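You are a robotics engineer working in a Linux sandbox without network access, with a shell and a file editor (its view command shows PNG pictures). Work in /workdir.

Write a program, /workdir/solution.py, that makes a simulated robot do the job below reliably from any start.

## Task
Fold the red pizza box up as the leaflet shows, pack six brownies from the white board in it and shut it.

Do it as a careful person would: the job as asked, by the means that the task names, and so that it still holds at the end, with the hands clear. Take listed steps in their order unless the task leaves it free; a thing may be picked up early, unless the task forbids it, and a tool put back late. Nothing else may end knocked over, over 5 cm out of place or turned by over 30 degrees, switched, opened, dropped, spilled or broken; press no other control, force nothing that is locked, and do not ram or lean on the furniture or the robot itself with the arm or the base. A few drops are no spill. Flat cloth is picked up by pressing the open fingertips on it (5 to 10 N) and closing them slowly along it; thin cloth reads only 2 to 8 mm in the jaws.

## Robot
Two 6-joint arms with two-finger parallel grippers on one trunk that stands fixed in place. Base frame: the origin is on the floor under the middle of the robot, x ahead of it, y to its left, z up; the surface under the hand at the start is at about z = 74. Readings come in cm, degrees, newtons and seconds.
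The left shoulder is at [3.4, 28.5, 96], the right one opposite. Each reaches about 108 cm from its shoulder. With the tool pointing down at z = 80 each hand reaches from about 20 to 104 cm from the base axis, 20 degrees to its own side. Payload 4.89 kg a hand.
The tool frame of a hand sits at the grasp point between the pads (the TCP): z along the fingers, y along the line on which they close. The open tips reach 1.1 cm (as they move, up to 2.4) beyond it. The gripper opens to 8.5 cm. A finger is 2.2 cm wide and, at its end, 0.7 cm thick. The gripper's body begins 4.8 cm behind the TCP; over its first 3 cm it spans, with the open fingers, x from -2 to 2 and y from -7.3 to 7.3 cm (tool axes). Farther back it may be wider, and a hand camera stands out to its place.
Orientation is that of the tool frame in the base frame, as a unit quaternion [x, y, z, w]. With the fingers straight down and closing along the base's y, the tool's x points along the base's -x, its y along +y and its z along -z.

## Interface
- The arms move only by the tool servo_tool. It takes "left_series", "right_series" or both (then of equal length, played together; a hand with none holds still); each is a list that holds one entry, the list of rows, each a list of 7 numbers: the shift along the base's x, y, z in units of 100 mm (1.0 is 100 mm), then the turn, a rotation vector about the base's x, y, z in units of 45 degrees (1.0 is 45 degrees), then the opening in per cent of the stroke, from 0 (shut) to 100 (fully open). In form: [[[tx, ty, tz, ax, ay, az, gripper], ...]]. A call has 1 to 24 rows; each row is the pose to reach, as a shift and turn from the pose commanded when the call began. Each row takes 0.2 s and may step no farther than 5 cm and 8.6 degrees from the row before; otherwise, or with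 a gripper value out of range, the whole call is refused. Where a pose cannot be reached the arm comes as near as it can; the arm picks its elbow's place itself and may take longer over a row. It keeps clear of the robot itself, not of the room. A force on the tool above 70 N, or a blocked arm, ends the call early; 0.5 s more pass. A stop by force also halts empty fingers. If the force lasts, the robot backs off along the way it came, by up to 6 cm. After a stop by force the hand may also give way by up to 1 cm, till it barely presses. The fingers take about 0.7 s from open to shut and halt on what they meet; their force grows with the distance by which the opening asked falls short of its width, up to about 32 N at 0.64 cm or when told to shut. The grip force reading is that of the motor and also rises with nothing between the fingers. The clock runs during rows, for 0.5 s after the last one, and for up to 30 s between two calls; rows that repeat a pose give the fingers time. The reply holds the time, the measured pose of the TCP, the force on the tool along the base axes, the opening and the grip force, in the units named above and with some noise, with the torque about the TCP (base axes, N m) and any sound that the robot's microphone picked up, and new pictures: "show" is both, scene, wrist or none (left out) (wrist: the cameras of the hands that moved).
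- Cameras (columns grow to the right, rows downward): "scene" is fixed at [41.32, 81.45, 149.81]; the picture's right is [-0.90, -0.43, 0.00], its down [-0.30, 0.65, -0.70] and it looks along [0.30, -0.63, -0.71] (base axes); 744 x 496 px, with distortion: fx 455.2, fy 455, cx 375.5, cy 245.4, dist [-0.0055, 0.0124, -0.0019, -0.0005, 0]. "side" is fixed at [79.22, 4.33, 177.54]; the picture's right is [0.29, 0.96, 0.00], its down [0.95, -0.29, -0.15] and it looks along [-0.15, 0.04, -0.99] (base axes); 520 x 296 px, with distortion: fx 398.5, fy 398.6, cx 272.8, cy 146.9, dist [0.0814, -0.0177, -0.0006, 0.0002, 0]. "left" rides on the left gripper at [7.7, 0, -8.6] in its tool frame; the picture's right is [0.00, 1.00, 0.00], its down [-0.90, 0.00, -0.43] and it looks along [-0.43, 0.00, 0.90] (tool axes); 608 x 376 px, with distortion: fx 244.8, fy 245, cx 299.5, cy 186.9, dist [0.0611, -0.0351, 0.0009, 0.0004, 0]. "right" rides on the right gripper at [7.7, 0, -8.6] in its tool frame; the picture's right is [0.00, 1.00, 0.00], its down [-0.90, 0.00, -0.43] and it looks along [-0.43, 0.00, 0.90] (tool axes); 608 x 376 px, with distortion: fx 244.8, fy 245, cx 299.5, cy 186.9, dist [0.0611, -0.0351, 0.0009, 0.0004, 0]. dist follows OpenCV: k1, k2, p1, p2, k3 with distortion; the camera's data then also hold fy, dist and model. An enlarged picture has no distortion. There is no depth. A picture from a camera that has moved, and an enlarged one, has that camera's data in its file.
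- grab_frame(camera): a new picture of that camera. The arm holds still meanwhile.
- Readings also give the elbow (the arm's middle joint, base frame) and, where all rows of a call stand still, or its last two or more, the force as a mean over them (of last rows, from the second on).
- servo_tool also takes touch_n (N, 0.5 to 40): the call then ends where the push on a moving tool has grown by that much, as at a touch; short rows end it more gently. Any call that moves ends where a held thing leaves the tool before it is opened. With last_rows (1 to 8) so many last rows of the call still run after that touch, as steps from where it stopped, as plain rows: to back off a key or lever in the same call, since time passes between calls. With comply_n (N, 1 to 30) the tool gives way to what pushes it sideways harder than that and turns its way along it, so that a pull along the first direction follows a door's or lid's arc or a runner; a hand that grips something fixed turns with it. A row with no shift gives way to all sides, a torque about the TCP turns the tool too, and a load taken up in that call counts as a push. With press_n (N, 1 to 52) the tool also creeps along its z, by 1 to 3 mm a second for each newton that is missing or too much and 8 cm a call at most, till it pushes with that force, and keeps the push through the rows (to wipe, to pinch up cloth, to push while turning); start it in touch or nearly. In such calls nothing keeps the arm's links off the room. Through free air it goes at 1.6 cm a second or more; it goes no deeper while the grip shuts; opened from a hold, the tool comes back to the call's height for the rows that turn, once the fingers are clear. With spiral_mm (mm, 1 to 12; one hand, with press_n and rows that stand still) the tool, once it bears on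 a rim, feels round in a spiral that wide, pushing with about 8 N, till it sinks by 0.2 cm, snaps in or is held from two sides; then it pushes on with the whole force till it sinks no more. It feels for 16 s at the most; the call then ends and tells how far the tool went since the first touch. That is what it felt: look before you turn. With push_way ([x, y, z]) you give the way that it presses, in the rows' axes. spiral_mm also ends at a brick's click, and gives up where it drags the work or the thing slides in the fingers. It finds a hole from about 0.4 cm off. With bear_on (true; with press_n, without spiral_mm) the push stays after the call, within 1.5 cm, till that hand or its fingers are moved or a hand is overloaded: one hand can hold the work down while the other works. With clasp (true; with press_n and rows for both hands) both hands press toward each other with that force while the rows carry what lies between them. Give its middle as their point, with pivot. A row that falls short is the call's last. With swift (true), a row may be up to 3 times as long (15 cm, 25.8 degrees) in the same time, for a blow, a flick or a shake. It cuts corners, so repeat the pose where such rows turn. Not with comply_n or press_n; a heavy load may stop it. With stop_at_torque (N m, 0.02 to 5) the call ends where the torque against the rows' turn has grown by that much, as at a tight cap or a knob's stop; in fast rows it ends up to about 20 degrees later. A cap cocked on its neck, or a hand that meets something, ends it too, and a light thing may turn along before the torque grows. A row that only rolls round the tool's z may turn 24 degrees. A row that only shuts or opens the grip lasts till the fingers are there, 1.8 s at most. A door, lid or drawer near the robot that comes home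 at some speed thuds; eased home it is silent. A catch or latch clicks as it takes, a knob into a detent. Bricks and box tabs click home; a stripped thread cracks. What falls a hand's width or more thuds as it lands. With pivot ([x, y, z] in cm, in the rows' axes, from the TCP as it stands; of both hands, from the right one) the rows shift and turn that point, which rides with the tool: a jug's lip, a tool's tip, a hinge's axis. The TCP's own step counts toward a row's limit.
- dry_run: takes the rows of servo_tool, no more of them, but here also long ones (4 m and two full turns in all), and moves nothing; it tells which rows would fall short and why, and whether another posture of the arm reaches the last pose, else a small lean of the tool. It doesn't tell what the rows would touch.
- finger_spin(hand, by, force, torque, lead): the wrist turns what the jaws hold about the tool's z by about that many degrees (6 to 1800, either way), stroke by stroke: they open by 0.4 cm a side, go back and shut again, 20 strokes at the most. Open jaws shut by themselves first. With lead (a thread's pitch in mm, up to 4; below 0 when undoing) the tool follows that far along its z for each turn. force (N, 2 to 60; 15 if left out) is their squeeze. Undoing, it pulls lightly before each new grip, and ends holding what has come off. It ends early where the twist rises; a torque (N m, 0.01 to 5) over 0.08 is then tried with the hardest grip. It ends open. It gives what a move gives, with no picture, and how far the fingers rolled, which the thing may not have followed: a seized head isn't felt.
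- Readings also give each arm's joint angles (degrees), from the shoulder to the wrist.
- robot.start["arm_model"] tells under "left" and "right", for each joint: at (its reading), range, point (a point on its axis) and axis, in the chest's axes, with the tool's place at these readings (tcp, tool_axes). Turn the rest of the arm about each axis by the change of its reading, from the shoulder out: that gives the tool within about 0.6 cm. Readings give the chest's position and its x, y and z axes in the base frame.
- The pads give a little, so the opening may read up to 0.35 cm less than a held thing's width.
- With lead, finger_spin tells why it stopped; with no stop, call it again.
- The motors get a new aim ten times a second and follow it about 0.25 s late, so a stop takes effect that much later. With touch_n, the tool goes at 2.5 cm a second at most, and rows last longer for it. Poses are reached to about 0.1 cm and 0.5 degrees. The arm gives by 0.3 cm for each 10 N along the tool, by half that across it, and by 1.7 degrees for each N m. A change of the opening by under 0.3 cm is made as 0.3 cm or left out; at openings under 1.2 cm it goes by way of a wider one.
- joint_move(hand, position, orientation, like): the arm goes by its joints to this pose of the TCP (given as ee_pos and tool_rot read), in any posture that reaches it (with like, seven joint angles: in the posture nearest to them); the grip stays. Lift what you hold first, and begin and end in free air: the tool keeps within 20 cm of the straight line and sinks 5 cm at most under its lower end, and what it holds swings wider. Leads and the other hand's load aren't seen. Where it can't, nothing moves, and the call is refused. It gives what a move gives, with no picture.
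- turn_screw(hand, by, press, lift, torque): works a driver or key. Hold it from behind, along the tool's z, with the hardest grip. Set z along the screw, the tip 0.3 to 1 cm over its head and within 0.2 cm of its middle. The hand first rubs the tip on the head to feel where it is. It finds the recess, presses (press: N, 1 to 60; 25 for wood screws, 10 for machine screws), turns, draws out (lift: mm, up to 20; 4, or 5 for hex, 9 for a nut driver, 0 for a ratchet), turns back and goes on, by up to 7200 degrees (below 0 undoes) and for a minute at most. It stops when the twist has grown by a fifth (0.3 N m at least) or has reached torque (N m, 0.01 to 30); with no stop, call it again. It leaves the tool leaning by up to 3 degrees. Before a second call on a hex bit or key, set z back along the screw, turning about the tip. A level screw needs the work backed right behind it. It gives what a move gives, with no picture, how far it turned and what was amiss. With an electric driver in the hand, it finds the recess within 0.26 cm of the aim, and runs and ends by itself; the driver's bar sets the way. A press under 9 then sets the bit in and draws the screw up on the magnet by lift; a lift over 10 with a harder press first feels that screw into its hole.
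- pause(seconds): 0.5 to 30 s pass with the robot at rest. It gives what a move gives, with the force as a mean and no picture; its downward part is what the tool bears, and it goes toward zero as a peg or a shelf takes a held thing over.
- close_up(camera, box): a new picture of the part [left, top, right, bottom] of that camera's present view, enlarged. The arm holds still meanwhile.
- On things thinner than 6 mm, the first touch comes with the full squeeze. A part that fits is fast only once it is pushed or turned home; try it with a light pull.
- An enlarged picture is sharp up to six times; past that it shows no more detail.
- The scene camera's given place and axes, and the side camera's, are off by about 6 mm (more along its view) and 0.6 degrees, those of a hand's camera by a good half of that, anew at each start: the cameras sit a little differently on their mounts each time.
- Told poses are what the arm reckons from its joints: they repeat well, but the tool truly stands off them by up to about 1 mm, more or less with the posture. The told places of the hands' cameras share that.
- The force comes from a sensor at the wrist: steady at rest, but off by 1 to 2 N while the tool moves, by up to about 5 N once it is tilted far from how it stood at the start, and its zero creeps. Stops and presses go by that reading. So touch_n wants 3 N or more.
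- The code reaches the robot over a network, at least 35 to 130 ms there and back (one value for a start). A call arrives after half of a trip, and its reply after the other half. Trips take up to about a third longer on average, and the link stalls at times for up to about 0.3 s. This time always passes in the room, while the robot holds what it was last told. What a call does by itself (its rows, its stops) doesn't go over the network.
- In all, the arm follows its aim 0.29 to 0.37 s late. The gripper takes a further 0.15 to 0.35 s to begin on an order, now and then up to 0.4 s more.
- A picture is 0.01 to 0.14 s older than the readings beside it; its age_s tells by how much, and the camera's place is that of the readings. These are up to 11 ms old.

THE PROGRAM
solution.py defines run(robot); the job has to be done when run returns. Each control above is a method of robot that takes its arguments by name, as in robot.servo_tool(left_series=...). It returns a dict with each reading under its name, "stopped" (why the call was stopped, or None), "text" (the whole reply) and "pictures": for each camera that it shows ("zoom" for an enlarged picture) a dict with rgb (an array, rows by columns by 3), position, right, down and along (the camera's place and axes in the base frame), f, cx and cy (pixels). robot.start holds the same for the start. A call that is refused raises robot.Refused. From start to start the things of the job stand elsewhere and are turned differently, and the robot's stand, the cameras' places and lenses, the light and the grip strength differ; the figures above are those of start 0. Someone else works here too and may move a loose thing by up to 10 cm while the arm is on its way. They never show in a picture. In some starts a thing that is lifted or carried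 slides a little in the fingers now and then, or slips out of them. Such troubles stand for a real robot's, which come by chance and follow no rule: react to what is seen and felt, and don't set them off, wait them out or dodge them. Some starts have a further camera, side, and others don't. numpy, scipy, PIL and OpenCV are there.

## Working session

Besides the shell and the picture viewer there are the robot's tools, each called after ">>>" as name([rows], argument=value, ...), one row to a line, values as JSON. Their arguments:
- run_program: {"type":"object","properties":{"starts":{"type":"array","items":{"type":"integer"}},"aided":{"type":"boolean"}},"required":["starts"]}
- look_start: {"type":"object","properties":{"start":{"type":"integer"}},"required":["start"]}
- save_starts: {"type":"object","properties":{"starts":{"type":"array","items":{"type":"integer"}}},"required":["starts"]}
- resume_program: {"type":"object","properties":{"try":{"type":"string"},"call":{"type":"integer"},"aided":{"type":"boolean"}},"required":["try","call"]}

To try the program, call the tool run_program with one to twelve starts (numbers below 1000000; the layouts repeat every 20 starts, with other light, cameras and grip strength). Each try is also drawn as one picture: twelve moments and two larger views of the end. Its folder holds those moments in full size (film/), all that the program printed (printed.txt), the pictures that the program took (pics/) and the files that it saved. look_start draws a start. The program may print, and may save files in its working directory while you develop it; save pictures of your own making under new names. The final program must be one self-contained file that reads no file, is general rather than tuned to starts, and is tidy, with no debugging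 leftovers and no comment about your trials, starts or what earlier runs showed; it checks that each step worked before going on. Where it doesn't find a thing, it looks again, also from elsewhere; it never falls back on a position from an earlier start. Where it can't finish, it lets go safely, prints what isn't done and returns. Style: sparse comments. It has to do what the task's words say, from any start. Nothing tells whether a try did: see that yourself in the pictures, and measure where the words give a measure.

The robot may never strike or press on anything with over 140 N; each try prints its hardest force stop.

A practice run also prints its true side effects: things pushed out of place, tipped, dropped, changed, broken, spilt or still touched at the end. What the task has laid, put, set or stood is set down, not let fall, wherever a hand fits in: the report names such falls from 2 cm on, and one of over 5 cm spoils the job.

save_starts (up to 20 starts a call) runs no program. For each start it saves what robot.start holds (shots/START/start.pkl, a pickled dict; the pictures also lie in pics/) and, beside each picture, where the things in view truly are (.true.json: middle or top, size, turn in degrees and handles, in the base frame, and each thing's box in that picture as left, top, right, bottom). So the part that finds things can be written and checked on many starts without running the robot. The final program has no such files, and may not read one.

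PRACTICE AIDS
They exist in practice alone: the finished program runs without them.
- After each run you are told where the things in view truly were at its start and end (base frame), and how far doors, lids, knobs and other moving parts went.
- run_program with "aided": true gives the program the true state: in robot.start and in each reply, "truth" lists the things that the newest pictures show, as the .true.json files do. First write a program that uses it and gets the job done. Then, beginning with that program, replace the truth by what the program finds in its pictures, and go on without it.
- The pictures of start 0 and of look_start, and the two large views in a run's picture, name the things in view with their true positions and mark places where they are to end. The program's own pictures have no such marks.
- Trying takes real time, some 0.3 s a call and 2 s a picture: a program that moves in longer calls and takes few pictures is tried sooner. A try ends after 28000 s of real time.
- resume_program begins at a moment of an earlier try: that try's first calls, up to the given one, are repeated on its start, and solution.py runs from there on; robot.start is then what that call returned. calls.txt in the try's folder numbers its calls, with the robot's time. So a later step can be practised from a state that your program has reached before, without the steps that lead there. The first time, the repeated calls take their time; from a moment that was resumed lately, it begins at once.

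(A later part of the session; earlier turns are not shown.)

```bash
cd /workdir && cat src/see.py; cat src/dev.py; cat src/p1.py; cat b.sh
```

```text
TABLE = 74.0
SIDE_U, END_V, EAR_V, WALL = 9.65, 10.15, 9.82, 4.8
TOP_V, INNER_V, INNER = 14.95, 15.6, 4.75
LID_V, LID_LENGTH, WING_U, WING, FLAP = 14.95, 19.35, 9.25, 3.95, 4.0
BROWNIE, BROWNIE_TOP, BROWNIE_HEIGHT, NUT, BOARD = 4.5, 4.22, 2.5, 0.3, 1.0


def blank():
    """The flat box as convex panels: name, parent, a point of the crease, the way out from it, outline."""
    def across(half0, v0, half1, v1):
        return [(-half0, v0), (half0, v0), (half1, v1), (-half1, v1)]

    lid_end = LID_V + LID_LENGTH
    panels = [('floor', None, (0, 0), (1, 0), across(SIDE_U, -END_V, SIDE_U, END_V)),
              ('front', 'floor', (0, -END_V), (0, -1), across(9.8, -END_V, 9.8, -TOP_V)),
              ('top', 'front', (0, -TOP_V), (0, -1), across(9.35, -TOP_V, 9.35, -INNER_V)),
              ('inner', 'top', (0, -INNER_V), (0, -1), across(9.35, -INNER_V, 9.1, -INNER_V - INNER)),
              ('back', 'floor', (0, END_V), (0, 1), across(SIDE_U, END_V, SIDE_U, LID_V)),
              ('lid', 'back', (0, LID_V), (0, 1), across(WING_U, LID_V, WING_U, lid_end)),
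              ('flap', 'lid', (0, lid_end), (0, 1), across(8.75, lid_end, 7.6, lid_end + FLAP))]
    for side, s in (('near', -1), ('far', 1)):
        def mirrored(*points):
            return [(s * u, v) for u, v in points]

        rim = SIDE_U + WALL
        panels += [
            (f'{side} wall', 'floor', (s * SIDE_U, 0), (s, 0), mirrored((SIDE_U, -EAR_V), (rim, -EAR_V), (rim, EAR_V), (SIDE_U, EAR_V))),
            (f'{side} front ear', f'{side} wall', (0, -EAR_V), (0, -1), mirrored((9.95, -EAR_V), (14.3, -EAR_V), (14.3, -13.85), (13.3, -15.85), (9.95, -15.85))),
            (f'{side} back ear', f'{side} wall', (0, EAR_V), (0, 1), mirrored((9.95, EAR_V), (14.3, EAR_V), (14.3, 13.35), (13.3, 15.35), (9.95, 15.35))),
            (f'{side} wing', 'lid', (s * WING_U, 0), (s, 0), mirrored((WING_U, 15.5), (10.7, 16.2), (12, 17.7), (13.2, 20), (13.2, 32.1), (WING_U, 33.6))),
            (f'{side} tab', 'inner', (0, -20.35), (0, -1), mirrored((3.7, -20.35), (7, -20.35), (6.8, -20.65), (3.9, -20.65)))]
    return panels


class Panel:
    def __init__(self, name, parent, crease, out, outline, creases):
        self.name, self.parent, self.crease = name, parent, np.array([*crease, CARD / 2])
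        self.axis = np.cross([*out, 0], Z)
        corners = np.array([(*c, 0) for c in outline], float)
        planes, cut, points, tangents = [(0, 0, 1, CARD), (0, 0, -1, 0)], [False, False], [], []
        for a, b in zip(corners, np.roll(corners, -1, 0)):
            length = np.linalg.norm(b - a)
            normal = np.cross(b - a, Z) / length
            normal *= np.sign(normal @ (a - corners.mean(0)))
            planes.append((*normal, normal @ a))
            cut.append(not any(np.abs((np.array([a, b])[:, :2] - at) @ way).max() < 0.01 for at, way in creases))
            count = int(length / 0.9)
            for height in (0, CARD):
                points += [a + (b - a) * (k + 0.5) / count + height * Z for k in range(count)]
                tangents += [(b - a) / length] * count
        self.planes, self.cut = np.array(planes, float), np.array(cut)
        self.points, self.tangents = np.array(points), np.array(tangents)


PANELS = [Panel(*panel, [(np.array(p[2]), p[3]) for p in blank() if p[1] and panel[0] in p[:2]]) for panel in blank()]
CREASES = [panel.name for panel in PANELS[1:] if 'tab' not in panel.name]


def unfold(box, angles):
    """Each panel's rotation and offset from the flat blank to the room."""
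    places = {}
    for panel in PANELS:
        if panel.parent is None:
            places[panel.name] = np.column_stack([box.u, box.v, Z]), box.origin
            continue
        rotation, offset = places[panel.parent]
        fold = cv2.Rodrigues(panel.axis * np.radians(angles.get(panel.name, 0.0)))[0]
        places[panel.name] = rotation @ fold, offset + rotation @ (panel.crease - fold @ panel.crease)
    return places


def cast(places, eye, rays):
    """For each ray: how far away it meets the card, and whether that is a red face rather than a cut edge."""
    depth, red = np.full(len(rays), np.inf), np.zeros(len(rays), bool)
    for panel in PANELS:
        rotation, offset = places[panel.name]
        normals = panel.planes[:, :3] @ rotation.T
        slope = rays @ normals.T + 1e-9
        reach = (panel.planes[:, 3] + normals @ (offset - eye)) / slope
        entries = np.where(slope < 0, reach, -np.inf)
        entry = entries.max(1)
        hit = (entry > 0) & (entry < np.where(slope > 0, reach, np.inf).min(1)) & (entry < depth)
        depth[hit], red[hit] = entry[hit], ~panel.cut[entries[hit].argmax(1)]
    return depth, red


class View:
    """A hand camera's picture. `mount` is how the camera sits off its told place: shift (cm) and turn (degrees)."""

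    def __init__(self, hand, picture, mount):
        self.hand, self.picture = hand, picture
        self.rgb = cv2.GaussianBlur(picture['rgb'].astype(np.float32), (0, 0), 0.7)
        r, g, b = self.rgb.transpose(2, 0, 1)
        self.redness = r - 2 * g + b
        self.red = (self.redness > 14) & ((r + 8) * (b + 8) > 1.4 * (g + 8) ** 2)
        self.dark = (self.rgb.max(2) < 75) & ~self.red
        self.remount(mount)

    def remount(self, mount):
        axes = np.array([self.picture[key] for key in ('right', 'down', 'along')], float)
        self.eye = self.picture['position'] + mount[:3] @ axes
        self.axes = cv2.Rodrigues(np.radians(mount[3:]))[0] @ axes

    def project(self, points):
        picture, seen = self.picture, (points - self.eye) @ self.axes.T
        x, y = (seen[..., k] / np.maximum(seen[..., 2], 1e-3) for k in (0, 1))
        k1, k2, p1, p2, k3 = picture.get('dist', np.zeros(5))
        r2 = np.minimum(x * x + y * y, 2.4)
        gain = 1 + r2 * (k1 + r2 * (k2 + r2 * k3))
        x, y = x * gain + 2 * p1 * x * y + p2 * (r2 + 2 * x * x), y * gain + p1 * (r2 + 2 * y * y) + 2 * p2 * x * y
        return np.stack([picture['cx'] + picture['f'] * x, picture['cy'] + picture.get('fy', picture['f']) * y], -1)

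    def on_level(self, pixel, z):
        picture = self.picture
        lens = np.array([[picture['f'], 0, picture['cx']], [0, picture.get('fy', picture['f']), picture['cy']], [0, 0, 1]])
        plain = cv2.undistortPoints(np.array([[pixel]], float), lens, np.array(picture.get('dist', np.zeros(5)), float))
        ray = np.append(plain.ravel(), 1) @ self.axes
        return self.eye + ray * (z - self.eye[2]) / ray[2]

    def sample(self, image, pixels):
        """The image at these pixels (rows by columns by 2); not a number outside it."""
        pixels = np.clip(pixels, -9, 9999).astype(np.float32)
        return cv2.remap(image.astype(np.float32), pixels[..., 0], pixels[..., 1], cv2.INTER_LINEAR, borderValue=[np.nan] * 3)

    def outline(self, places, names):
        """The model's points where red should end: panel, flat point, pixel and the way out of the red."""
        chosen = [(k, panel) for k, panel in enumerate(PANELS) if panel.name in names]
        owner = np.concatenate([np.full(len(panel.points), k) for k, panel in chosen])
        flat = np.concatenate([panel.points for _, panel in chosen])
        points = placed(places, owner, flat)
        tangents = placed(places, owner, flat + np.concatenate([panel.tangents for _, panel in chosen])) - points
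        rays = points - self.eye
        step = np.cross(rays, tangents)
        step *= (np.linalg.norm(rays, axis=1) / np.linalg.norm(step, axis=1) / self.picture['f'])[:, None]
        (depth0, red0), (depth1, red1) = (cast(places, self.eye, rays + s * step) for s in (-0.4, 0.4))
        beyond0, beyond1 = (cast(places, self.eye, rays + s * step)[1] for s in (-1.8, 1.8))
        keep = (red0 != red1) & (red0 == beyond0) & (red1 == beyond1) & (np.abs(np.minimum(depth0, depth1) - 1) < 0.02)
        pixels = self.project(points)
        along = self.project(points + 0.05 * tangents) - pixels
        outward = along[:, ::-1] * [1, -1] / (np.linalg.norm(along, axis=1, keepdims=True) + 1e-9)
        outward *= (np.sign((outward * (self.project(points + step) - pixels)).sum(1)) * np.where(red0, 1, -1))[:, None]
        keep &= ((pixels > 4) & (pixels < np.array(self.red.shape[::-1]) - 5)).all(1)
        return owner[keep], flat[keep], pixels[keep], outward[keep]

    def red_ends(self, pixels, outward, span):
        """How far along each way the red really ends, within `span` pixels; not a number where it doesn't."""
        if not len(pixels):
            return np.zeros(0)
        ways = np.arange(-span - 2.5, span + 2.6, 0.5)
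        profile = self.sample(self.redness, pixels[:, None] + ways[:, None] * outward[:, None])
        inside, outside = profile[:, :-8], profile[:, 8:]
        drop = profile[:, 2:-6] - profile[:, 6:-2]
        ways, before, after, here = ways[5:-5], drop[:, :-2], drop[:, 2:], drop[:, 1:-1]
        ends = (here >= before) & (here > after) & (inside > 22)[:, 1:-1] & (outside < 0.65 * inside)[:, 1:-1]
        best = np.where(ends, np.abs(ways), np.inf).argmin(1)
        pick = np.arange(len(pixels)), best
        with np.errstate(all='ignore'):
            fine = 0.25 * (after[pick] - before[pick]) / (2 * here[pick] - before[pick] - after[pick])
        return np.where(ends.any(1), ways[best] + fine, np.nan)


def placed(places, owner, flat):
    rotations, offsets = (np.array([places[panel.name][k] for panel in PANELS]) for k in (0, 1))
    return np.einsum('nij,nj->ni', rotations[owner], flat) + offsets[owner]


def family(crease):
    """A crease's panel and all that hang on it."""
    return [crease] + [name for panel in PANELS if panel.parent == crease for name in family(panel.name)]


Match = namedtuple('Match', 'agreeing expected box angles mounts doubt')


def fit(views, box, angles, names=(), hands=(), ignored=(), spans=(14, 7, 3.5, 2)):
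    """Moves the box, the named creases and these hands' camera mounts till the outline lies on that of the red."""
    start = np.array([*box.origin[:2], box.yaw, *(angles[name] for name in names), *np.zeros(6 * len(hands))])
    spread = np.array([3, 3, 10, *[8] * len(names), *[0.4, 0.4, 0.4, 0.5, 0.5, 0.5] * len(hands)])
    panels = [panel.name for panel in PANELS if panel.name not in ignored]

    def state(x):
        moved = dict(zip(hands, x[3 + len(names):].reshape(-1, 6)))
        for view in views if moved else ():
            view.remount(moved[view.hand])
        return Frame(*x[:3], TABLE), {**angles, **dict(zip(names, x[3:]))}, moved

    def misses(x):
        places = unfold(*state(x)[:2])
        return np.concatenate([((view.project(placed(places, owner, flat)) - ends) * outward).sum(1)
                               for view, (owner, flat, ends, outward) in zip(views, matches)])

    x = start.copy()
    for span in spans:
        places, matches, expected = unfold(*state(x)[:2]), [], 0
        for view in views:
            owner, flat, pixels, outward = view.outline(places, panels)
            way = view.red_ends(pixels, outward, span)
            found = np.isfinite(way)
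            matches.append((owner[found], flat[found], (pixels + way[:, None] * outward)[found], outward[found]))
            expected += len(owner)
        miss = misses(x)
        slopes = np.column_stack([(misses(x + 0.01 * step) - miss) / 0.01 for step in np.eye(len(x))])
        change = np.zeros(len(x))
        for scale in np.geomspace(span, max(span / 6, 0.5), 6):
            weights = 0.3 / (scale ** 2 + (miss + slopes @ change) ** 2)
            firmness = slopes.T @ (slopes * weights[:, None]) + np.diag(spread ** -2.0)
            change = -np.linalg.solve(firmness, slopes.T @ (weights * miss) + (x - start) / spread ** 2)
        x = x + change
    doubt = np.sqrt(np.diag(np.linalg.inv(firmness))[:3]) @ [1, 1, 0.25]
    return Match((np.abs(misses(x)) < 1.3).sum(), expected, *state(x), doubt)


def table_grid(centre, half, pitch):
    ticks = np.arange(-half, half + pitch / 2, pitch)
    return np.stack([*np.meshgrid(centre[0] + ticks, centre[1] + ticks, indexing='ij'), np.full((len(ticks),) * 2, TABLE + CARD)], -1)


def silhouette(view, box, angles, grid):
    depth, _ = cast(unfold(box, angles), view.eye, grid.reshape(-1, 3) - view.eye)
    return np.isfinite(depth).reshape(grid.shape[:2]).astype(np.float32)


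def hidden(view, box, angles):
    """The points of the flat lid that something else hides."""
    grid = table_grid(box.at(0, 27), 20, 0.25)
    inside = cv2.erode(silhouette(view, box, angles, grid), np.ones((5, 5), np.uint8)) > 0
    other = np.nan_to_num(view.sample((view.redness < 14) & ~view.dark, view.project(grid)))
    other = cv2.morphologyEx(other, cv2.MORPH_OPEN, np.ones((4, 4), np.uint8)) > 0.9
    return grid[inside & other & ((grid - box.origin) @ box.v > LID_V + 3)]


def search(view, box, angles, reach, turns):
    """The place within `reach` of the expected one where the box's silhouette best covers the red."""
    pitch, half = 0.6, 48
    shape = silhouette(view, box, angles, table_grid(box.origin, half, pitch))
    shape = 2 * shape - cv2.dilate(shape, np.ones((9, 9), np.uint8))
    wide = table_grid(box.origin, half + reach, pitch)
    seen = np.nan_to_num(view.sample(np.where(view.red, 1, np.where(view.dark, 0, -1)), view.project(wide)))
    best = []
    for yaw in turns:
        turned = cv2.warpAffine(shape, cv2.getRotationMatrix2D(((len(shape) - 1) / 2,) * 2, float(yaw), 1), shape.shape)
        _, score, _, (column, row) = cv2.minMaxLoc(cv2.matchTemplate(seen, turned, cv2.TM_CCORR))
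        best.append((score, *(box.origin[:2] + np.array([row, column]) * pitch - reach), box.yaw + yaw))
    return Frame(*max(best)[1:], TABLE)


def scan(view, box, angles, crease):
    """The angle at which a crease's panels best match the picture."""
    def score(angle):
        _, _, pixels, outward = view.outline(unfold(box, {**angles, crease: angle}), family(crease))
        way = view.red_ends(pixels, outward, 3)
        return np.where(np.isfinite(way), np.exp(-way ** 2 / 4), -0.3).sum()

    return float(max(range(0, 121, 4), key=score))


def table_edge(views):
    """The x at which the grey floor gives way to the wooden top, or None."""
    xs, rise = np.arange(15, 70, 0.25), 0
    for view in views:
        ys = view.eye[1] + np.arange(-36, 36, 0.5)
        pixels = view.project(np.stack([*np.meshgrid(xs, ys, indexing='ij'), np.full((len(xs), len(ys)), TABLE)], -1))
        r, _, b = view.sample(np.where((view.red | view.dark)[..., None], np.nan, view.rgb), pixels).transpose(2, 0, 1)
        warmth = (r - b) / (r + b + 20)
        # from in front of the edge, the table's frame shows too
        rise = rise + np.nansum(np.clip((warmth[4:] - warmth[:-4]) / 0.08, -1, 1), 1) * (xs[2:-2] < view.eye[0] + 5)
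    rise = np.convolve(rise, [0.25, 0.5, 0.25], 'same')
    note('rise', rise.max(), np.sort(rise[abs(np.arange(len(rise)) - rise.argmax()) > 6])[-1])
    return xs[2 + rise.argmax()] if rise.max() > 120 else None


Brownie = namedtuple('Brownie', 'score foot yaw')


def nuts(view, centre, half, level):
    """Pixels of the nuts on those brownies that stand at about this level."""
    pitch = 0.15
    grid = table_grid(centre, half, pitch)
    grid[..., 2] = level + BROWNIE_HEIGHT + NUT
    pixels = view.project(grid)
    r, g, b = cv2.GaussianBlur(np.nan_to_num(view.sample(view.rgb, pixels), nan=255), (0, 0), 0.22 / pitch).transpose(2, 0, 1)
    shifts = np.rint(1.3 / pitch * np.array([(cosd(a), sind(a)) for a in range(0, 360, 30)])).astype(int)
    ring = np.array([np.roll([r, g, b], shift, (1, 2)) for shift in shifts])
    yellow, crust = (g - b - (ring[:, 1] - ring[:, 2]).max(0)) / (g + 10), np.median(ring, 0)
    found = (yellow > 0.06) & (r > g) & (g > 0.6 * r) & (crust[0] > crust[1]) & (crust[1] > 0.5 * crust[0])
    count, labels = cv2.connectedComponents(found.astype(np.uint8))
    return [np.average(pixels[labels == k], 0, yellow[labels == k]) for k in range(1, count)]


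def brownie_at(view, nut, level):
    """Fits the square top of a brownie round a nut."""
    pitch, top = 0.05, view.on_level(nut, level + BROWNIE_HEIGHT)
    yaws, ways = np.arange(-45, 45, 1.5), BROWNIE_TOP / 2 + pitch * np.arange(-22, 23)
    outs = np.array([turn(Z, yaw).apply([X, Y, -X, -Y]) for yaw in yaws])[:, :, None, None]
    points = top + outs * ways[:, None, None] + np.cross(Z, outs) * np.linspace(-1.5, 1.5, 11)[:, None]
    shade = view.sample(np.log(view.rgb + 25), view.project(points).reshape(len(yaws) * 4, -1, 2)).reshape(points.shape)
    gap = max(2, round(1.2 * (view.eye[2] - top[2]) / view.picture['f'] / pitch))
    unlike = np.linalg.norm(shade - np.nanmedian(shade[:, :, :10], (0, 1, 2, 3)), axis=-1)
    unlike = unlike ** 2 / (unlike ** 2 + 0.4 ** 2)
    step = np.nan_to_num(unlike[:, :, 2 * gap:] - unlike[:, :, :-2 * gap]).mean(-1)
    pairs = step[:, :2] + step[:, 2:, ::-1]
    k = pairs.max(-1).sum(-1).argmax()
    middle = top + (ways[gap + pairs[k].argmax(-1)] - BROWNIE_TOP / 2) @ outs[k, :2, 0, 0]
    return Brownie(pairs[k].max(-1).sum() / 4, middle - BROWNIE_HEIGHT * Z, yaws[k])


def brownies(view, centre, half, levels=(TABLE + CARD, TABLE + BOARD)):
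    """The brownies seen within `half` of a point, the clearest first."""
    found, seen = [], [brownie_at(view, nut, level) for level in levels for nut in nuts(view, centre, half, level)]
    for brownie in sorted(seen, key=lambda b: -b.score):
        if brownie.score > 0.3 and all(distance(brownie.foot, other.foot) > 3 for other in found):
            found.append(brownie)
    return found


import os, pickle, time, traceback
np.set_printoptions(precision=2, suppress=True, linewidth=200)
_LOG = open('log.txt', 'w', buffering=1)
START = int(re.search(r'start(\d+)', os.getcwd()).group(1))
_NAMES = {'left side': 'near wall', 'right side': 'far wall', 'left front ear': 'near front ear', 'right front ear': 'far front ear', 'left back ear': 'near back ear', 'right back ear': 'far back ear', 'front wall': 'front', 'wall top': 'top', 'inner wall': 'inner', 'back wall': 'back', 'lid': 'lid', 'left lid wing': 'near wing', 'right lid wing': 'far wing', 'lid flap': 'flap'}
def _abbr(n): return ''.join(w[0] for w in n.split()).upper() + ('g' if 'wing' in n else '') if ' ' in n else n
def note(*a): print('   ', *[np.round(x, 2) if isinstance(x, (float, np.ndarray)) else x for x in a], file=_LOG)
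_print = print
def print(*a, **k):
    _print(*a, **k)
    if 'file' not in k: _print('  !!', *a, file=_LOG)
def _proj(c, P):
    d = np.asarray(P, float) - c['position']; z = max(d @ c['along'], 1e-3)
    return c['cx'] + c['f'] * (d @ c['right']) / z, c['cy'] + c['f'] * (d @ c['down']) / z
def _true(truth):
    T = {t['name']: t for t in truth or []}
    return T.get('red pizza box'), {_NAMES[k[14:]]: t['now'] for k, t in T.items() if k.startswith('red') and k[14:] in _NAMES and 'now' in t}
_Job = Job
class Job(_Job):
    snaps, cam, half, nview = True, 'scene', 17, 0
    def log(self, tag, hand):
        a = self.arms; b = self.box; r = a.reading; M = np.column_stack([b.u, b.v, Z])
        extra = [l[:100] for l in r['text'].split('\n')[1:] if 'heard' in l]
        print(f"{r['time']:.0f} {tag} {hand[0]} tip={b.local(a.tip(hand))} F={np.round(a.force(hand) @ M,1)} op={a.opening(hand)} gf={r[hand+'_finger_force']} oF={np.round(a.force(HANDS[hand=='left']) @ M,0)}", (r['stopped'] or '')[:60], *extra, file=_LOG)
    def view(self, hand):
        r = self.robot.grab_frame(camera=hand); p = r['pictures'][hand]; self.nview += 1
        v = View(hand, p, self.mounts[hand]); v.truth, v.n = r.get('truth'), self.nview
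        q = dict(p); q['png'] = cv2.imencode('.png', q.pop('rgb')[..., ::-1])[1]
        state = dict(box=self.box and (*self.box.origin[:2], self.box.yaw), angles=self.angles, fixed=self.fixed, mounts=self.mounts, edge=self.edge, board=self.board, board_reach=self.board_reach, holder=self.holder)
        pickle.dump(dict(hand=hand, pic=q, truth=v.truth, state=state, time=self.arms.reading['time'], aim={h: (a[0], a[1].as_quat(), a[2]) for h, a in self.arms.aim.items()}), open(f'view{self.nview:03d}.pkl', 'wb'))
        return v
    def compare(self, view, m, creases):
        b, ta = _true(view.truth)
        err = '' if b is None else f"err={m.box.origin[:2] - b['centre'][:2]} {m.box.yaw - b['yaw']:.1f}"
        ang = ' '.join(f"{_abbr(n)}={m.angles[n]:.0f}/{ta.get(n, float('nan')):.0f}" for n in CREASES if n in creases or abs(m.angles[n] - ta.get(n, m.angles[n])) > 5)
        print(f"{self.arms.reading['time']:.0f} look#{view.n} {view.hand[0]} {m.box.origin[:2]} {m.box.yaw:.1f} q={m.agreeing}/{m.expected}={m.agreeing / max(1, m.expected):.2f} d={m.doubt:.2f} {err} {ang}", file=_LOG)
    def snap(self, tag, P):
        if not self.snaps: return
        if not hasattr(self, 'cams'): self.cams = self.robot.start.get('pictures', {}).get(self.cam) or self.robot.grab_frame(camera=self.cam)['pictures'][self.cam]; self.nsnap = 0
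        c = self.cams; u, v = _proj(c, P); w = self.half * c['f'] / np.linalg.norm(P - c['position'])
        H, W = c['rgb'].shape[:2]; h = w * H / W; u = np.clip(u, w, W - w); v = np.clip(v, h, H - h)
        r = self.robot.close_up(camera=self.cam, box=[int(max(0, u - w)), int(max(0, v - h)), int(min(W, u + w)), int(min(H, v + h))])
        self.nsnap += 1
        cv2.imwrite(f"s{self.nsnap:02d}_{tag.replace(' ', '_')}.jpg", r['pictures']['zoom']['rgb'][..., ::-1])
        b, ta = _true(r.get('truth'))
        print(f"    [{self.nsnap}] {tag}:", ' '.join(f'{_abbr(n)}={a:.0f}' for n, a in ta.items() if n not in self.fixed), b and (b['centre'], b['yaw'], b['tilt']), file=_LOG)
    def stand_back(self):
        super().stand_back()
        if self.box: self.snap('end', self.box.at(0, 0, 3))

def resumed(robot, path):
    if 'left_ee_pos' not in robot.start:
        robot.start.update({k: v for k, v in robot.pause(seconds=0.5).items() if k != 'pictures'})
    job = Job(robot); d = pickle.load(open(path, 'rb')); s = d['state']
    job.__dict__.update(s); job.box = Frame(*s['box'], TABLE)
    for h in HANDS: job.arms.aim[h] = (*job.arms.aim[h][:2], d['aim'][h][2])
    return job
_run = run
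def run(robot):
    try: (globals().get('main') or _run)(robot)
    except Exception: print(traceback.format_exc()); raise

def main(robot):
    job = resumed(robot, '/workdir/runs/042_start14/view016.pkl'); arms = job.arms; box = job.box
    job.half = 9
    arms.aim['left'] = (*arms.aim['left'][:2], 0.0)
    out = closing = box.u; length = WALL; lean = 15; side = -PAD
    hinge = box.at(SIDE_U - 0.37, 1.0, CARD / 2)
    def finger(outward, up, lean):
        return pose(hinge + outward * out + up * Z, upright(closing, out, lean), side=side)
    job.log('start', 'left'); note(box.local(arms.tip('left', side)), box.local(arms.aim['left'][0]), box.local(arms.measured('left')[0]))
    job.snap('start', hinge + 3 * out)
    home = arms.aim['left']
    angles = np.linspace(36, 133, 13)
    rows = [finger(length + 0.9, 0.6, lean)] + [finger(*finger_on_flap(a, length, length - 1.2, lean), lean) for a in angles[:3]]
    for k, row in enumerate(rows[:3]):
        try: arms.move('left', row)
        except Failed as e: print(e)
        job.log(f'row{k}', 'left'); job.snap(f'row{k}', hinge + 3 * out)
    arms.move('left', finger(length + 1.5, 2, lean), home)
    job.snap('home', hinge + 3 * out)
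    try: arms.move('left', *rows)
    except Failed as e: print(e)
    job.log('dyn', 'left'); job.snap('dyn', hinge + 3 * out)
#!/bin/bash
cd /workdir; cat src/core.py $(ls src/see.py 2>/dev/null) src/fold.py $(ls src/fold2.py 2>/dev/null) src/dev.py src/$1.py > solution.py; python3 -m py_compile solution.py; date
```

```bash
cd /workdir && ls runs | tail -20; ls runs/044_start13 | head -80; awk '/packed/{f=1} f' runs/044_start13/log.txt | cut -c1-230
```

```text
042_start18
042_start2
042_start3
042_start4
042_start5
042_start6
042_start7
043_start14
044_start1
044_start10
044_start12
044_start13
044_start15
044_start16
044_start17
044_start18
044_start19
044_start4
044_start8
044_start9
calls.txt
film
film.png
log.txt
pics
printed.txt
s01_taken.jpg
s02_roll.jpg
s03_pinched.jpg
s04_end.jpg
solution.py
view001.pkl
view002.pkl
view003.pkl
view004.pkl
view005.pkl
view006.pkl
view007.pkl
view008.pkl
view009.pkl
view010.pkl
view011.pkl
view012.pkl
view013.pkl
view014.pkl
view015.pkl
view016.pkl
view017.pkl
view018.pkl
view019.pkl
view020.pkl
view021.pkl
view022.pkl
view023.pkl
view024.pkl
view025.pkl
view026.pkl
view027.pkl
view028.pkl
view029.pkl
view030.pkl
view031.pkl
view032.pkl
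view033.pkl
view034.pkl
view035.pkl
view036.pkl
view037.pkl
view038.pkl
view039.pkl
view040.pkl
view041.pkl
view042.pkl
view043.pkl
view044.pkl
view045.pkl
view046.pkl
view047.pkl
view048.pkl
view049.pkl
view050.pkl
view051.pkl
view052.pkl
view053.pkl
view054.pkl
view055.pkl
view056.pkl
view057.pkl
view058.pkl
view059.pkl
view060.pkl
view061.pkl
view062.pkl
view063.pkl
view064.pkl
view065.pkl
view066.pkl
view067.pkl
view068.pkl
view069.pkl
    packed []
    waiting [(0.63, [5.2, -22.8, 1.0]), (0.62, [-2.5, -20.9, 1.0]), (0.57, [11.1, -32.4, 1.0]), (0.55, [13.3, -24.5, 0.3]), (0.55, [3.4, -30.5, 1.0]), (0.43, [-4.3, -28.6, 1.0])]
    over 0.4485569 [ 45.39 -19.07  75.  ] [-0.06  0.04  0.  ] -15.0
    hover 0 6.2 [array([5.51, 1.21]), array([-0.22, -0.04])]
416 ground r tip=[ -2.46 -20.82   1.  ] F=[1.3 1.4 1.7] op=6.24 gf=0.1 oF=[ 1. -3. -4.] stopped in row 14 (right hand): the force on the tool change
419 brownie r tip=[ -2.49 -20.86   1.55] F=[ 0.3  0.4 -0.6] op=4.12 gf=1.6 oF=[ 1. -2. -4.] 
    nut [array([5.78, 1.27]), array([0.15, 0.24])]
    nut [array([0.12, 0.21])]
    nut [array([0.06, 0.2 ])]
423 look#42 r [48.02  1.69] 0.0 q=53/72=0.74 d=0.08 err=[ 0.22 -0.11] 0.0 
427 set r tip=[5.4  4.3  0.86] F=[0.  1.3 0.2] op=4.12 gf=1.3 oF=[ 1. -2. -3.] 
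430 look#43 r [47.88  1.79] 0.1 q=99/105=0.94 d=0.06 err=[ 0.08 -0.01] 0.1 
    packed [(0.74, [5.3, 4.0])]
    waiting [(0.62, [5.1, -22.7, 1.0]), (0.58, [11.0, -32.4, 1.0]), (0.55, [3.4, -30.4, 1.0]), (0.55, [13.3, -24.4, 0.3]), (0.49, [-4.3, -28.7, 1.0])]
    over 0.48435116 [ 53.21 -20.88  75.  ] [0.15 0.05 0.  ] -10.5
    hover 0 6.2 [array([-0.22,  0.02])]
439 ground r tip=[  5.29 -22.75   1.  ] F=[1.  0.5 1.6] op=6.19 gf=0.0 oF=[ 1. -2. -4.] stopped in row 14 (right hand): the force on the tool change
442 brownie r tip=[  5.3  -22.59   1.54] F=[ 0.3  0.2 -0.3] op=4.17 gf=1.3 oF=[ 1. -2. -4.] 
    nut [array([0.1 , 0.22])]
    nut [array([0.11, 0.23])]
    nut [array([0.1 , 0.25]), array([-4.06,  0.15])]
447 look#49 r [47.97  1.74] 0.1 q=121/173=0.70 d=0.04 err=[ 0.17 -0.06] 0.1 
450 set r tip=[-5.4   4.33  0.88] F=[ 0.2 -0.1 -0.4] op=4.17 gf=1.3 oF=[ 1. -2. -4.] 
454 look#50 r [47.92  1.85] 0.1 q=101/107=0.94 d=0.06 err=[0.12 0.05] 0.1 
    packed [(0.73, [5.3, 4.1]), (0.48, [-5.5, 4.2])]
    waiting [(0.58, [11.0, -32.4, 1.0]), (0.58, [3.4, -30.5, 1.0]), (0.54, [13.2, -24.5, 0.3]), (0.48, [-4.3, -28.7, 1.0])]
    over 0.49448308 [ 43.56 -26.93  75.  ] [-0.09 -0.09  0.  ] -18.0
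    hover 0 6.2 [array([-0.27,  0.  ])]
462 ground r tip=[ -4.38 -28.68   0.98] F=[0.7 0.2 1.3] op=6.24 gf=0.1 oF=[ 1. -2. -4.] stopped in row 14 (right hand): the force on the tool change
465 brownie r tip=[ -4.39 -28.71   1.45] F=[0.1 0.7 0.5] op=4.12 gf=1.7 oF=[ 1. -2. -4.] 
    nut [array([-0.04,  0.26])]
    nut [array([-0.07,  0.22])]
    nut [array([-0.05,  0.23])]
470 look#56 r [47.92  1.74] -0.0 q=76/116=0.66 d=0.04 err=[ 0.12 -0.06] -0.0 FBE=86/91
473 set r tip=[-0.07  4.3   0.89] F=[-0.   0.3 -0.3] op=4.12 gf=1.9 oF=[ 2. -2. -3.] 
477 look#57 r [47.89  1.79] 0.1 q=98/105=0.93 d=0.06 err=[ 0.09 -0.01] 0.1 
    packed [(0.75, [5.3, 4.1]), (0.71, [0.0, 4.1]), (0.57, [-5.4, 4.2])]
    waiting [(0.58, [11.0, -32.4, 1.0]), (0.58, [3.4, -30.5, 1.0]), (0.55, [13.3, -24.4, 0.3])]
    over 0.47660333 [ 51.38 -28.68  75.  ] [ 0.03 -0.02  0.  ] -7.5
    hover 0 6.2 [array([-0.23,  0.02])]
486 ground r tip=[  3.41 -30.47   0.99] F=[-0.3 -0.3  0. ] op=6.19 gf=0.1 oF=[ 1. -2. -3.] stopped in row 14 (right hand): the force on the tool change
489 brownie r tip=[  3.37 -30.48   1.43] F=[-0.1  0.4  0. ] op=4.12 gf=1.6 oF=[ 1. -3. -4.] 
    nut [array([-0.02,  0.23])]
    nut [array([0.42, 0.2 ])]
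    nut [array([0.42, 0.21])]
494 look#63 r [47.99  1.79] 0.1 q=42/56=0.75 d=0.08 err=[ 0.19 -0.01] 0.1 
497 set r tip=[ 5.35 -2.64  1.38] F=[-0.6  1.2 -0.1] op=4.12 gf=1.4 oF=[ 1. -2. -3.] 
501 look#64 r [47.92  1.82] 0.1 q=100/105=0.95 d=0.06 err=[0.12 0.02] 0.1 
    packed [(0.78, [5.3, -2.6]), (0.69, [5.3, 4.0]), (0.68, [0.1, 4.2]), (0.57, [-5.4, 4.2])]
    waiting [(0.58, [11.0, -32.4, 1.0]), (0.55, [13.2, -24.5, 0.3])]
    over 0.46182013 [ 60.93 -22.61  75.  ] [-0.26  0.02  0.7 ] -9.0
    hover 0 6.2 [array([-0.32, -0.05])]
509 ground r tip=[ 12.83 -24.34   1.01] F=[0.5 0.1 1.5] op=6.19 gf=0.2 oF=[ 1. -2. -4.] stopped in row 14 (right hand): the force on the tool change
512 brownie r tip=[ 12.95 -24.45   1.48] F=[ 0.1  0.3 -0.5] op=4.12 gf=1.9 oF=[ 1. -2. -3.] 
    nut [array([-0.03,  0.2 ])]
    nut [array([-0.05,  0.22])]
  !! brownie: stopped in row 5 (right hand): the held thing left the tool; the commanded pose is now the measured one
    nut [array([0.41, 0.22])]
521 look#71 r [47.95  1.82] 0.1 q=100/105=0.95 d=0.06 err=[0.15 0.02] 0.1 
    packed [(0.77, [5.3, -2.6]), (0.74, [5.3, 4.1]), (0.7, [-0.0, 4.2]), (0.57, [-5.4, 4.2])]
    waiting [(0.59, [11.0, -32.4, 1.0])]
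    over 0.44075748 [ 59.23 -30.51  75.  ] [0.21 0.1  0.  ] -16.5
    hover 0 6.2 [array([-0.21,  0.15])]
529 ground r tip=[ 11.19 -32.44   1.01] F=[0.3 0.3 1.6] op=6.19 gf=0.1 oF=[ 1. -2. -3.] stopped in row 14 (right hand): the force on the tool change
534 brownie r tip=[ 11.14 -32.4    1.52] F=[-0.3  0.  -0.1] op=4.12 gf=0.9 oF=[ 2. -2. -3.] 
    nut [array([0.1 , 0.22])]
    nut [array([0.06, 0.24])]
    nut [array([0.08, 0.21]), array([-4.01,  0.11])]
539 look#77 r [47.98  1.82] 0.0 q=94/144=0.65 d=0.04 err=[0.18 0.02] 0.0 
542 set r tip=[-5.43 -2.57  2.74] F=[-0.3  0.2 -0.5] op=4.09 gf=0.7 oF=[ 1. -2. -3.] stopped in row 10 (right hand): the force on the tool change
  !! brownie: something is in the way
    nut [array([0.34, 0.23])]
546 look#79 r [47.91  1.79] -0.0 q=98/108=0.91 d=0.06 err=[ 0.11 -0.01] -0.0 
    packed [(0.76, [5.4, -2.6]), (0.73, [5.3, 4.1]), (0.69, [0.0, 4.1]), (0.6, [-5.3, 4.2])]
    waiting []
    waiting []
    waiting []
    waiting []
    waiting []
  !! Stopped: only 4 brownies are in their places. Not done: packing six brownies, shutting the lid.
    [4] end: flap=100 lid=12 ([47.8, 1.8, 74.1], 0.0, 0)
```

```bash
cd /workdir/v && python3 vw.py /tmp/a.png ../runs/044_start13/view0{69,70,71,77,78,79}.pkl; cat vw.py; tail -75 ../runs/044_start13/calls.txt | head -50 | cut -c1-200
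```

```text
import sys,pickle,cv2,numpy as np
ims=[]
for p in sys.argv[2:]:
    d=pickle.load(open(p,'rb')); im=cv2.imdecode(d['pic']['png'],1); cv2.putText(im,p[5:],(4,14),0,0.45,(255,255,0),1); ims.append(im)
while len(ims)%2: ims.append(ims[0]*0)
cv2.imwrite(sys.argv[1],np.vstack([np.hstack(ims[i:i+2]) for i in range(0,len(ims),2)]))
269 474.6 s servo_tool
270 475.8 s servo_tool
271 477.3 s servo_tool
272 477.3 s grab_frame
273 479.2 s servo_tool
274 479.2 s grab_frame
275 480.8 s servo_tool
276 480.9 s grab_frame
277 482.0 s servo_tool
278 482.1 s grab_frame
279 485.5 s servo_tool
280 487.1 s servo_tool
281 488.6 s servo_tool
282 488.6 s grab_frame
283 491.3 s servo_tool
284 491.3 s grab_frame
285 493.6 s servo_tool
286 493.6 s grab_frame
287 496.8 s servo_tool
288 498.1 s servo_tool
289 499.3 s servo_tool
290 500.6 s servo_tool
291 500.6 s grab_frame
292 502.5 s servo_tool
293 502.6 s grab_frame
294 504.3 s servo_tool
295 504.4 s grab_frame
296 505.6 s servo_tool
297 505.6 s grab_frame
298 509.0 s servo_tool
299 510.6 s servo_tool
300 512.1 s servo_tool
301 512.1 s grab_frame
302 514.8 s servo_tool
303 514.8 s grab_frame
304 516.2 s servo_tool
305 516.2 s grab_frame
306 517.5 s servo_tool
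307 518.8 s servo_tool
308 519.6 s servo_tool
309 520.8 s servo_tool
310 520.9 s grab_frame
311 522.8 s servo_tool
312 522.8 s grab_frame
313 524.5 s servo_tool
314 524.5 s grab_frame
315 525.7 s servo_tool
316 525.7 s grab_frame
317 529.2 s servo_tool
318 530.8 s servo_tool
```

View /tmp/a.png

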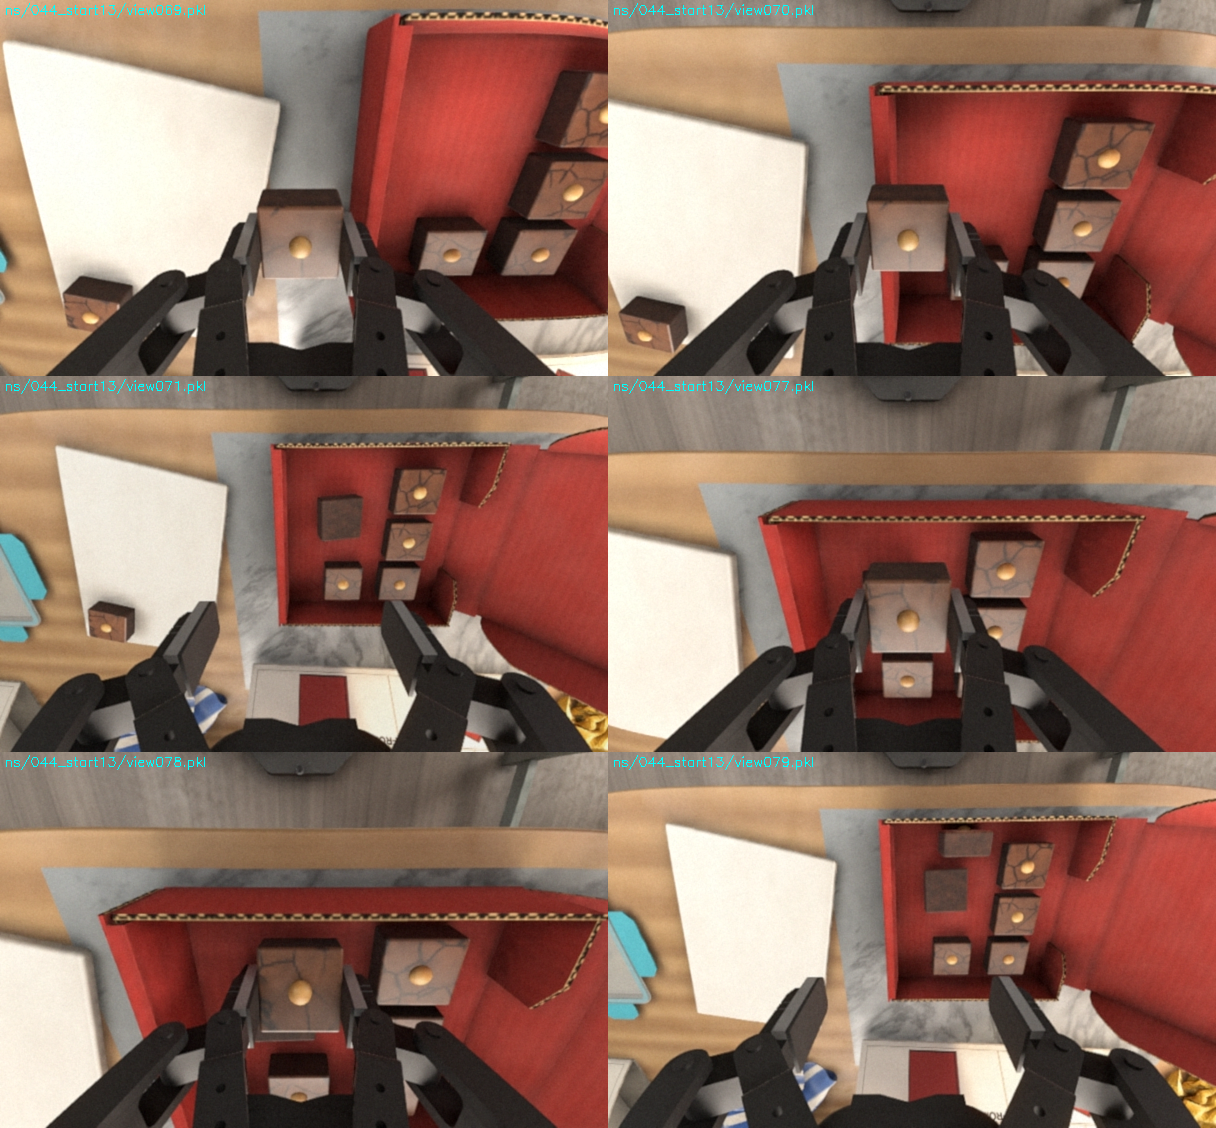

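```bash
cd /workdir && for s in 4 1 19; do echo "=== $s"; awk '/packed/{f=1} f' runs/044_start$s/log.txt | cut -c1-200 | grep -B7 -A6 '!! brownie'; done
```

```text
=== 4
    waiting [(0.58, [8.7, -29.3, 1.0]), (0.57, [16.5, -30.4, 1.0]), (0.51, [17.7, -22.4, 1.0]), (0.47, [1.0, -28.2, 1.0])]
    over 0.4744173 [ 63.65 -23.39  75.  ] [-0.03  0.1   0.  ] -13.5
    hover 0 6.2 [array([-0.12, -0.02])]
429 ground r tip=[  0.96 -28.08   1.  ] F=[0.6 0.4 1. ] op=6.24 gf=0.4 oF=[-1. -0. -0.] stopped in row 14 (right hand): the force on the tool change
432 brownie r tip=[  0.88 -28.01   1.42] F=[ 0.4 -0.4 -0.8] op=4.12 gf=1.6 oF=[-1. -0. -1.] 
    nut [array([ 0.13, -0.04])]
    nut [array([ 0.28, -0.07])]
  !! brownie: stopped in row 1 (right hand): the held thing left the tool; the commanded pose is now the measured one
    nut [array([ 0.27, -0.05])]
444 look#55 r [62.87  4.73] -0.3 q=100/106=0.94 d=0.05 err=[ 0.17 -0.07] 0.7 
    packed [(0.58, [5.2, 3.9]), (0.37, [-5.3, 3.8])]
    waiting [(0.57, [8.8, -29.3, 1.0]), (0.57, [16.5, -30.4, 1.0]), (0.51, [17.7, -22.4, 1.0]), (0.34, [0.2, -15.2, 1.0])]
    over 0.35628366 [62.74 -9.67 75.  ] [-0.2   0.83  0.  ] -1.5
    hover 0 6.2 [array([-0.28, -0.11])]
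--
    packed [(0.59, [5.2, 3.9]), (0.54, [-0.2, 4.0]), (0.48, [-5.3, 3.8])]
    waiting [(0.58, [8.8, -29.3, 1.0]), (0.56, [16.5, -30.4, 1.0]), (0.51, [17.7, -22.5, 1.0])]
    over 0.45919335 [ 71.51 -24.62  75.  ] [ 0.01 -0.    0.  ] -3.0
    hover 0 6.2 [array([-0.11, -0.01])]
481 ground r tip=[  8.86 -29.26   1.  ] F=[ 0.1 -0.5  2.5] op=6.2 gf=0.0 oF=[-1.  0. -0.] stopped in row 14 (right hand): the force on the tool change
485 brownie r tip=[  8.86 -29.23   1.52] F=[-0.2  1.  -0.2] op=4.12 gf=1.7 oF=[-1. -0. -0.] 
    nut [array([ 0.3 , -0.05])]
  !! brownie: stopped in row 10 (right hand): the held thing left the tool; the commanded pose is now the measured one
    nut [array([ 2.11, -1.13])]
491 look#68 r [62.86  4.73] -0.4 q=100/106=0.94 d=0.05 err=[ 0.16 -0.07] 0.6 
    packed [(0.58, [5.2, 3.9]), (0.56, [-0.2, 3.9]), (0.49, [-5.3, 3.8])]
    waiting [(0.56, [16.6, -30.3, 1.0]), (0.52, [17.7, -22.4, 1.0]), (0.39, [1.1, -16.4, 1.0])]
    over 0.5140662 [ 63.73 -11.54  75.  ] [-0.12  0.15  0.  ] 0.0
    hover 0 6.2 [array([-0.09,  0.1 ])]
--
    waiting [(0.57, [16.5, -30.4, 1.0])]
    over 0.44961736 [ 79.45 -25.77  75.  ] [ 0.23 -0.02  0.  ] -12.0
    hover 0 6.2 [array([-0.15,  0.04])]
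548 ground r tip=[ 16.7  -30.42   1.01] F=[-0.7 -0.7  1.5] op=6.24 gf=0.1 oF=[-1. -0. -1.] stopped in row 14 (right hand): the force on the tool change
552 brownie r tip=[ 16.73 -30.46   1.5 ] F=[-0.7 -0.1 -0.4] op=4.32 gf=0.2 oF=[-1. -0. -1.] 
    nut [array([ 0.23, -0.01])]
    nut []
  !! brownie: the brownie slipped from the fingers
    nut []
560 look#89 r [62.88  4.74] -0.4 q=99/106=0.93 d=0.05 err=[ 0.18 -0.06] 0.6 
    packed [(0.57, [5.2, 3.9]), (0.57, [5.2, -2.9]), (0.55, [-0.2, 4.0]), (0.5, [-5.3, 3.8]), (0.47, [-5.3, -2.8])]
    waiting [(0.62, [16.5, -30.4, 1.0])]
    over 0.54705584 [ 79.43 -25.84  75.  ] [ 0.23 -0.05  0.  ] -12.0
    hover 0 6.2 [array([-0.15, -0.07])]
=== 1
    packed [(0.69, [5.1, 3.8]), (0.44, [-5.5, 3.9])]
    waiting [(0.6, [16.1, -22.5, 1.0]), (0.58, [-0.7, -28.0, 1.0]), (0.56, [7.2, -29.0, 1.0]), (0.51, [14.9, -30.6, 1.0])]
    over 0.42091694 [ 52.33 -11.15  75.  ] [-0.08  0.    0.  ] -13.5
    hover 0 6.2 [array([-0.12, -0.09])]
466 ground r tip=[ -0.72 -28.02   1.01] F=[ 0.8 -0.2  1.1] op=6.2 gf=0.0 oF=[ 4.  1. -1.] stopped in row 14 (right hand): the force on the tool change
469 brownie r tip=[ -0.83 -28.04   1.47] F=[ 0.2 -0.2 -0.2] op=4.24 gf=1.0 oF=[ 4.  1. -1.] 
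    nut [array([ 0.17, -0.12])]
  !! brownie: stopped in row 7 (right hand): the held thing left the tool; the commanded pose is now the measured one
    nut []
476 look#58 r [52.91 16.87] 0.3 q=98/104=0.94 d=0.05 err=[ 0.01 -0.03] 0.3 
    packed [(0.62, [5.1, 3.8]), (0.46, [-5.5, 3.9])]
    waiting [(0.64, [-0.6, -26.1, 1.0]), (0.6, [16.1, -22.4, 1.0]), (0.56, [7.1, -29.0, 1.0]), (0.51, [14.9, -30.6, 1.0])]
    over 0.4320652 [52.42 -9.24 75.  ] [-0.05 -0.01  0.  ] -12.0
    hover 0 6.2 [array([-0.18,  0.03])]
--
    waiting [(0.61, [16.2, -22.5, 1.0]), (0.58, [7.2, -29.0, 1.0]), (0.51, [15.0, -30.6, 1.0])]
    over 0.47018015 [ 60.34 -12.19  74.3 ] [ 0.14 -0.12 -0.7 ] -3.0
    hover 0 6.2 [array([-0.  , -0.14])]
510 ground r tip=[  7.31 -29.14   0.99] F=[ 0.6 -0.6  1.3] op=6.24 gf=0.0 oF=[ 4.  1. -1.] stopped in row 14 (right hand): the force on the tool change
514 brownie r tip=[  7.28 -29.13   1.49] F=[ 0.3 -1.1 -0.2] op=4.2 gf=0.7 oF=[ 4.  1. -1.] 
    nut [array([ 0.29, -0.12])]
    nut [array([ 0.27, -0.04])]
  !! brownie: stopped in row 7 (right hand): the held thing left the tool; the commanded pose is now the measured one
    nut [array([ 0.71, -0.09])]
527 look#72 r [52.9  16.86] 0.3 q=97/104=0.93 d=0.05 err=[-0.   -0.04] 0.3 
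    packed [(0.79, [4.8, -3.7]), (0.68, [5.2, 3.8]), (0.65, [0.0, 3.9]), (0.59, [-5.4, 3.9])]
    over 0.70649326 [57.83 13.32 75.  ] [0.11 0.1  0.7 ] 0.0
    hover 0 6.2 [array([0.1 , 0.07])]
535 ground r tip=[ 4.83 -3.58  0.55] F=[-0.  -0.1  1.2] op=6.24 gf=0.0 oF=[ 4.  1. -1.] stopped in row 15 (right hand): the force on the tool change
=== 19
    waiting [(0.56, [7.6, -29.6, 1.0]), (0.53, [15.2, -27.7, 1.0]), (0.49, [13.6, -20.0, 0.3]), (0.48, [0.0, -31.6, 1.0])]
    over 0.52370703 [70.19 -7.59 75.  ] [-0.25  0.17  0.7 ] 15.0
    hover 0 6.2 [array([-0.32,  0.1 ])]
443 ground r tip=[ 13.33 -19.97   1.  ] F=[0.3 0.8 0.7] op=6.24 gf=0.3 oF=[1. 1. 0.] stopped in row 14 (right hand): the force on the tool change
447 brownie r tip=[ 13.4  -19.89   1.48] F=[-0.4  0.5 -0.1] op=4.35 gf=0.1 oF=[1. 1. 0.] 
    nut [array([ 0.09, -0.13])]
    nut []
  !! brownie: the brownie slipped from the fingers
    nut []
453 look#63 r [57.42 12.65] -1.7 q=95/102=0.93 d=0.06 err=[ 0.02 -0.05] 0.3 
    packed [(0.59, [5.4, 3.9]), (0.35, [-5.2, 3.8])]
    waiting [(0.57, [7.6, -29.6, 1.0]), (0.54, [13.3, -20.2, 1.0]), (0.54, [15.3, -27.7, 1.0]), (0.48, [0.0, -31.6, 1.0])]
    over 0.5863061 [70.24 -7.77 75.  ] [0.16 0.12 0.  ] 13.5
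    hover 0 6.2 [array([-0.25, -0.01])]
```

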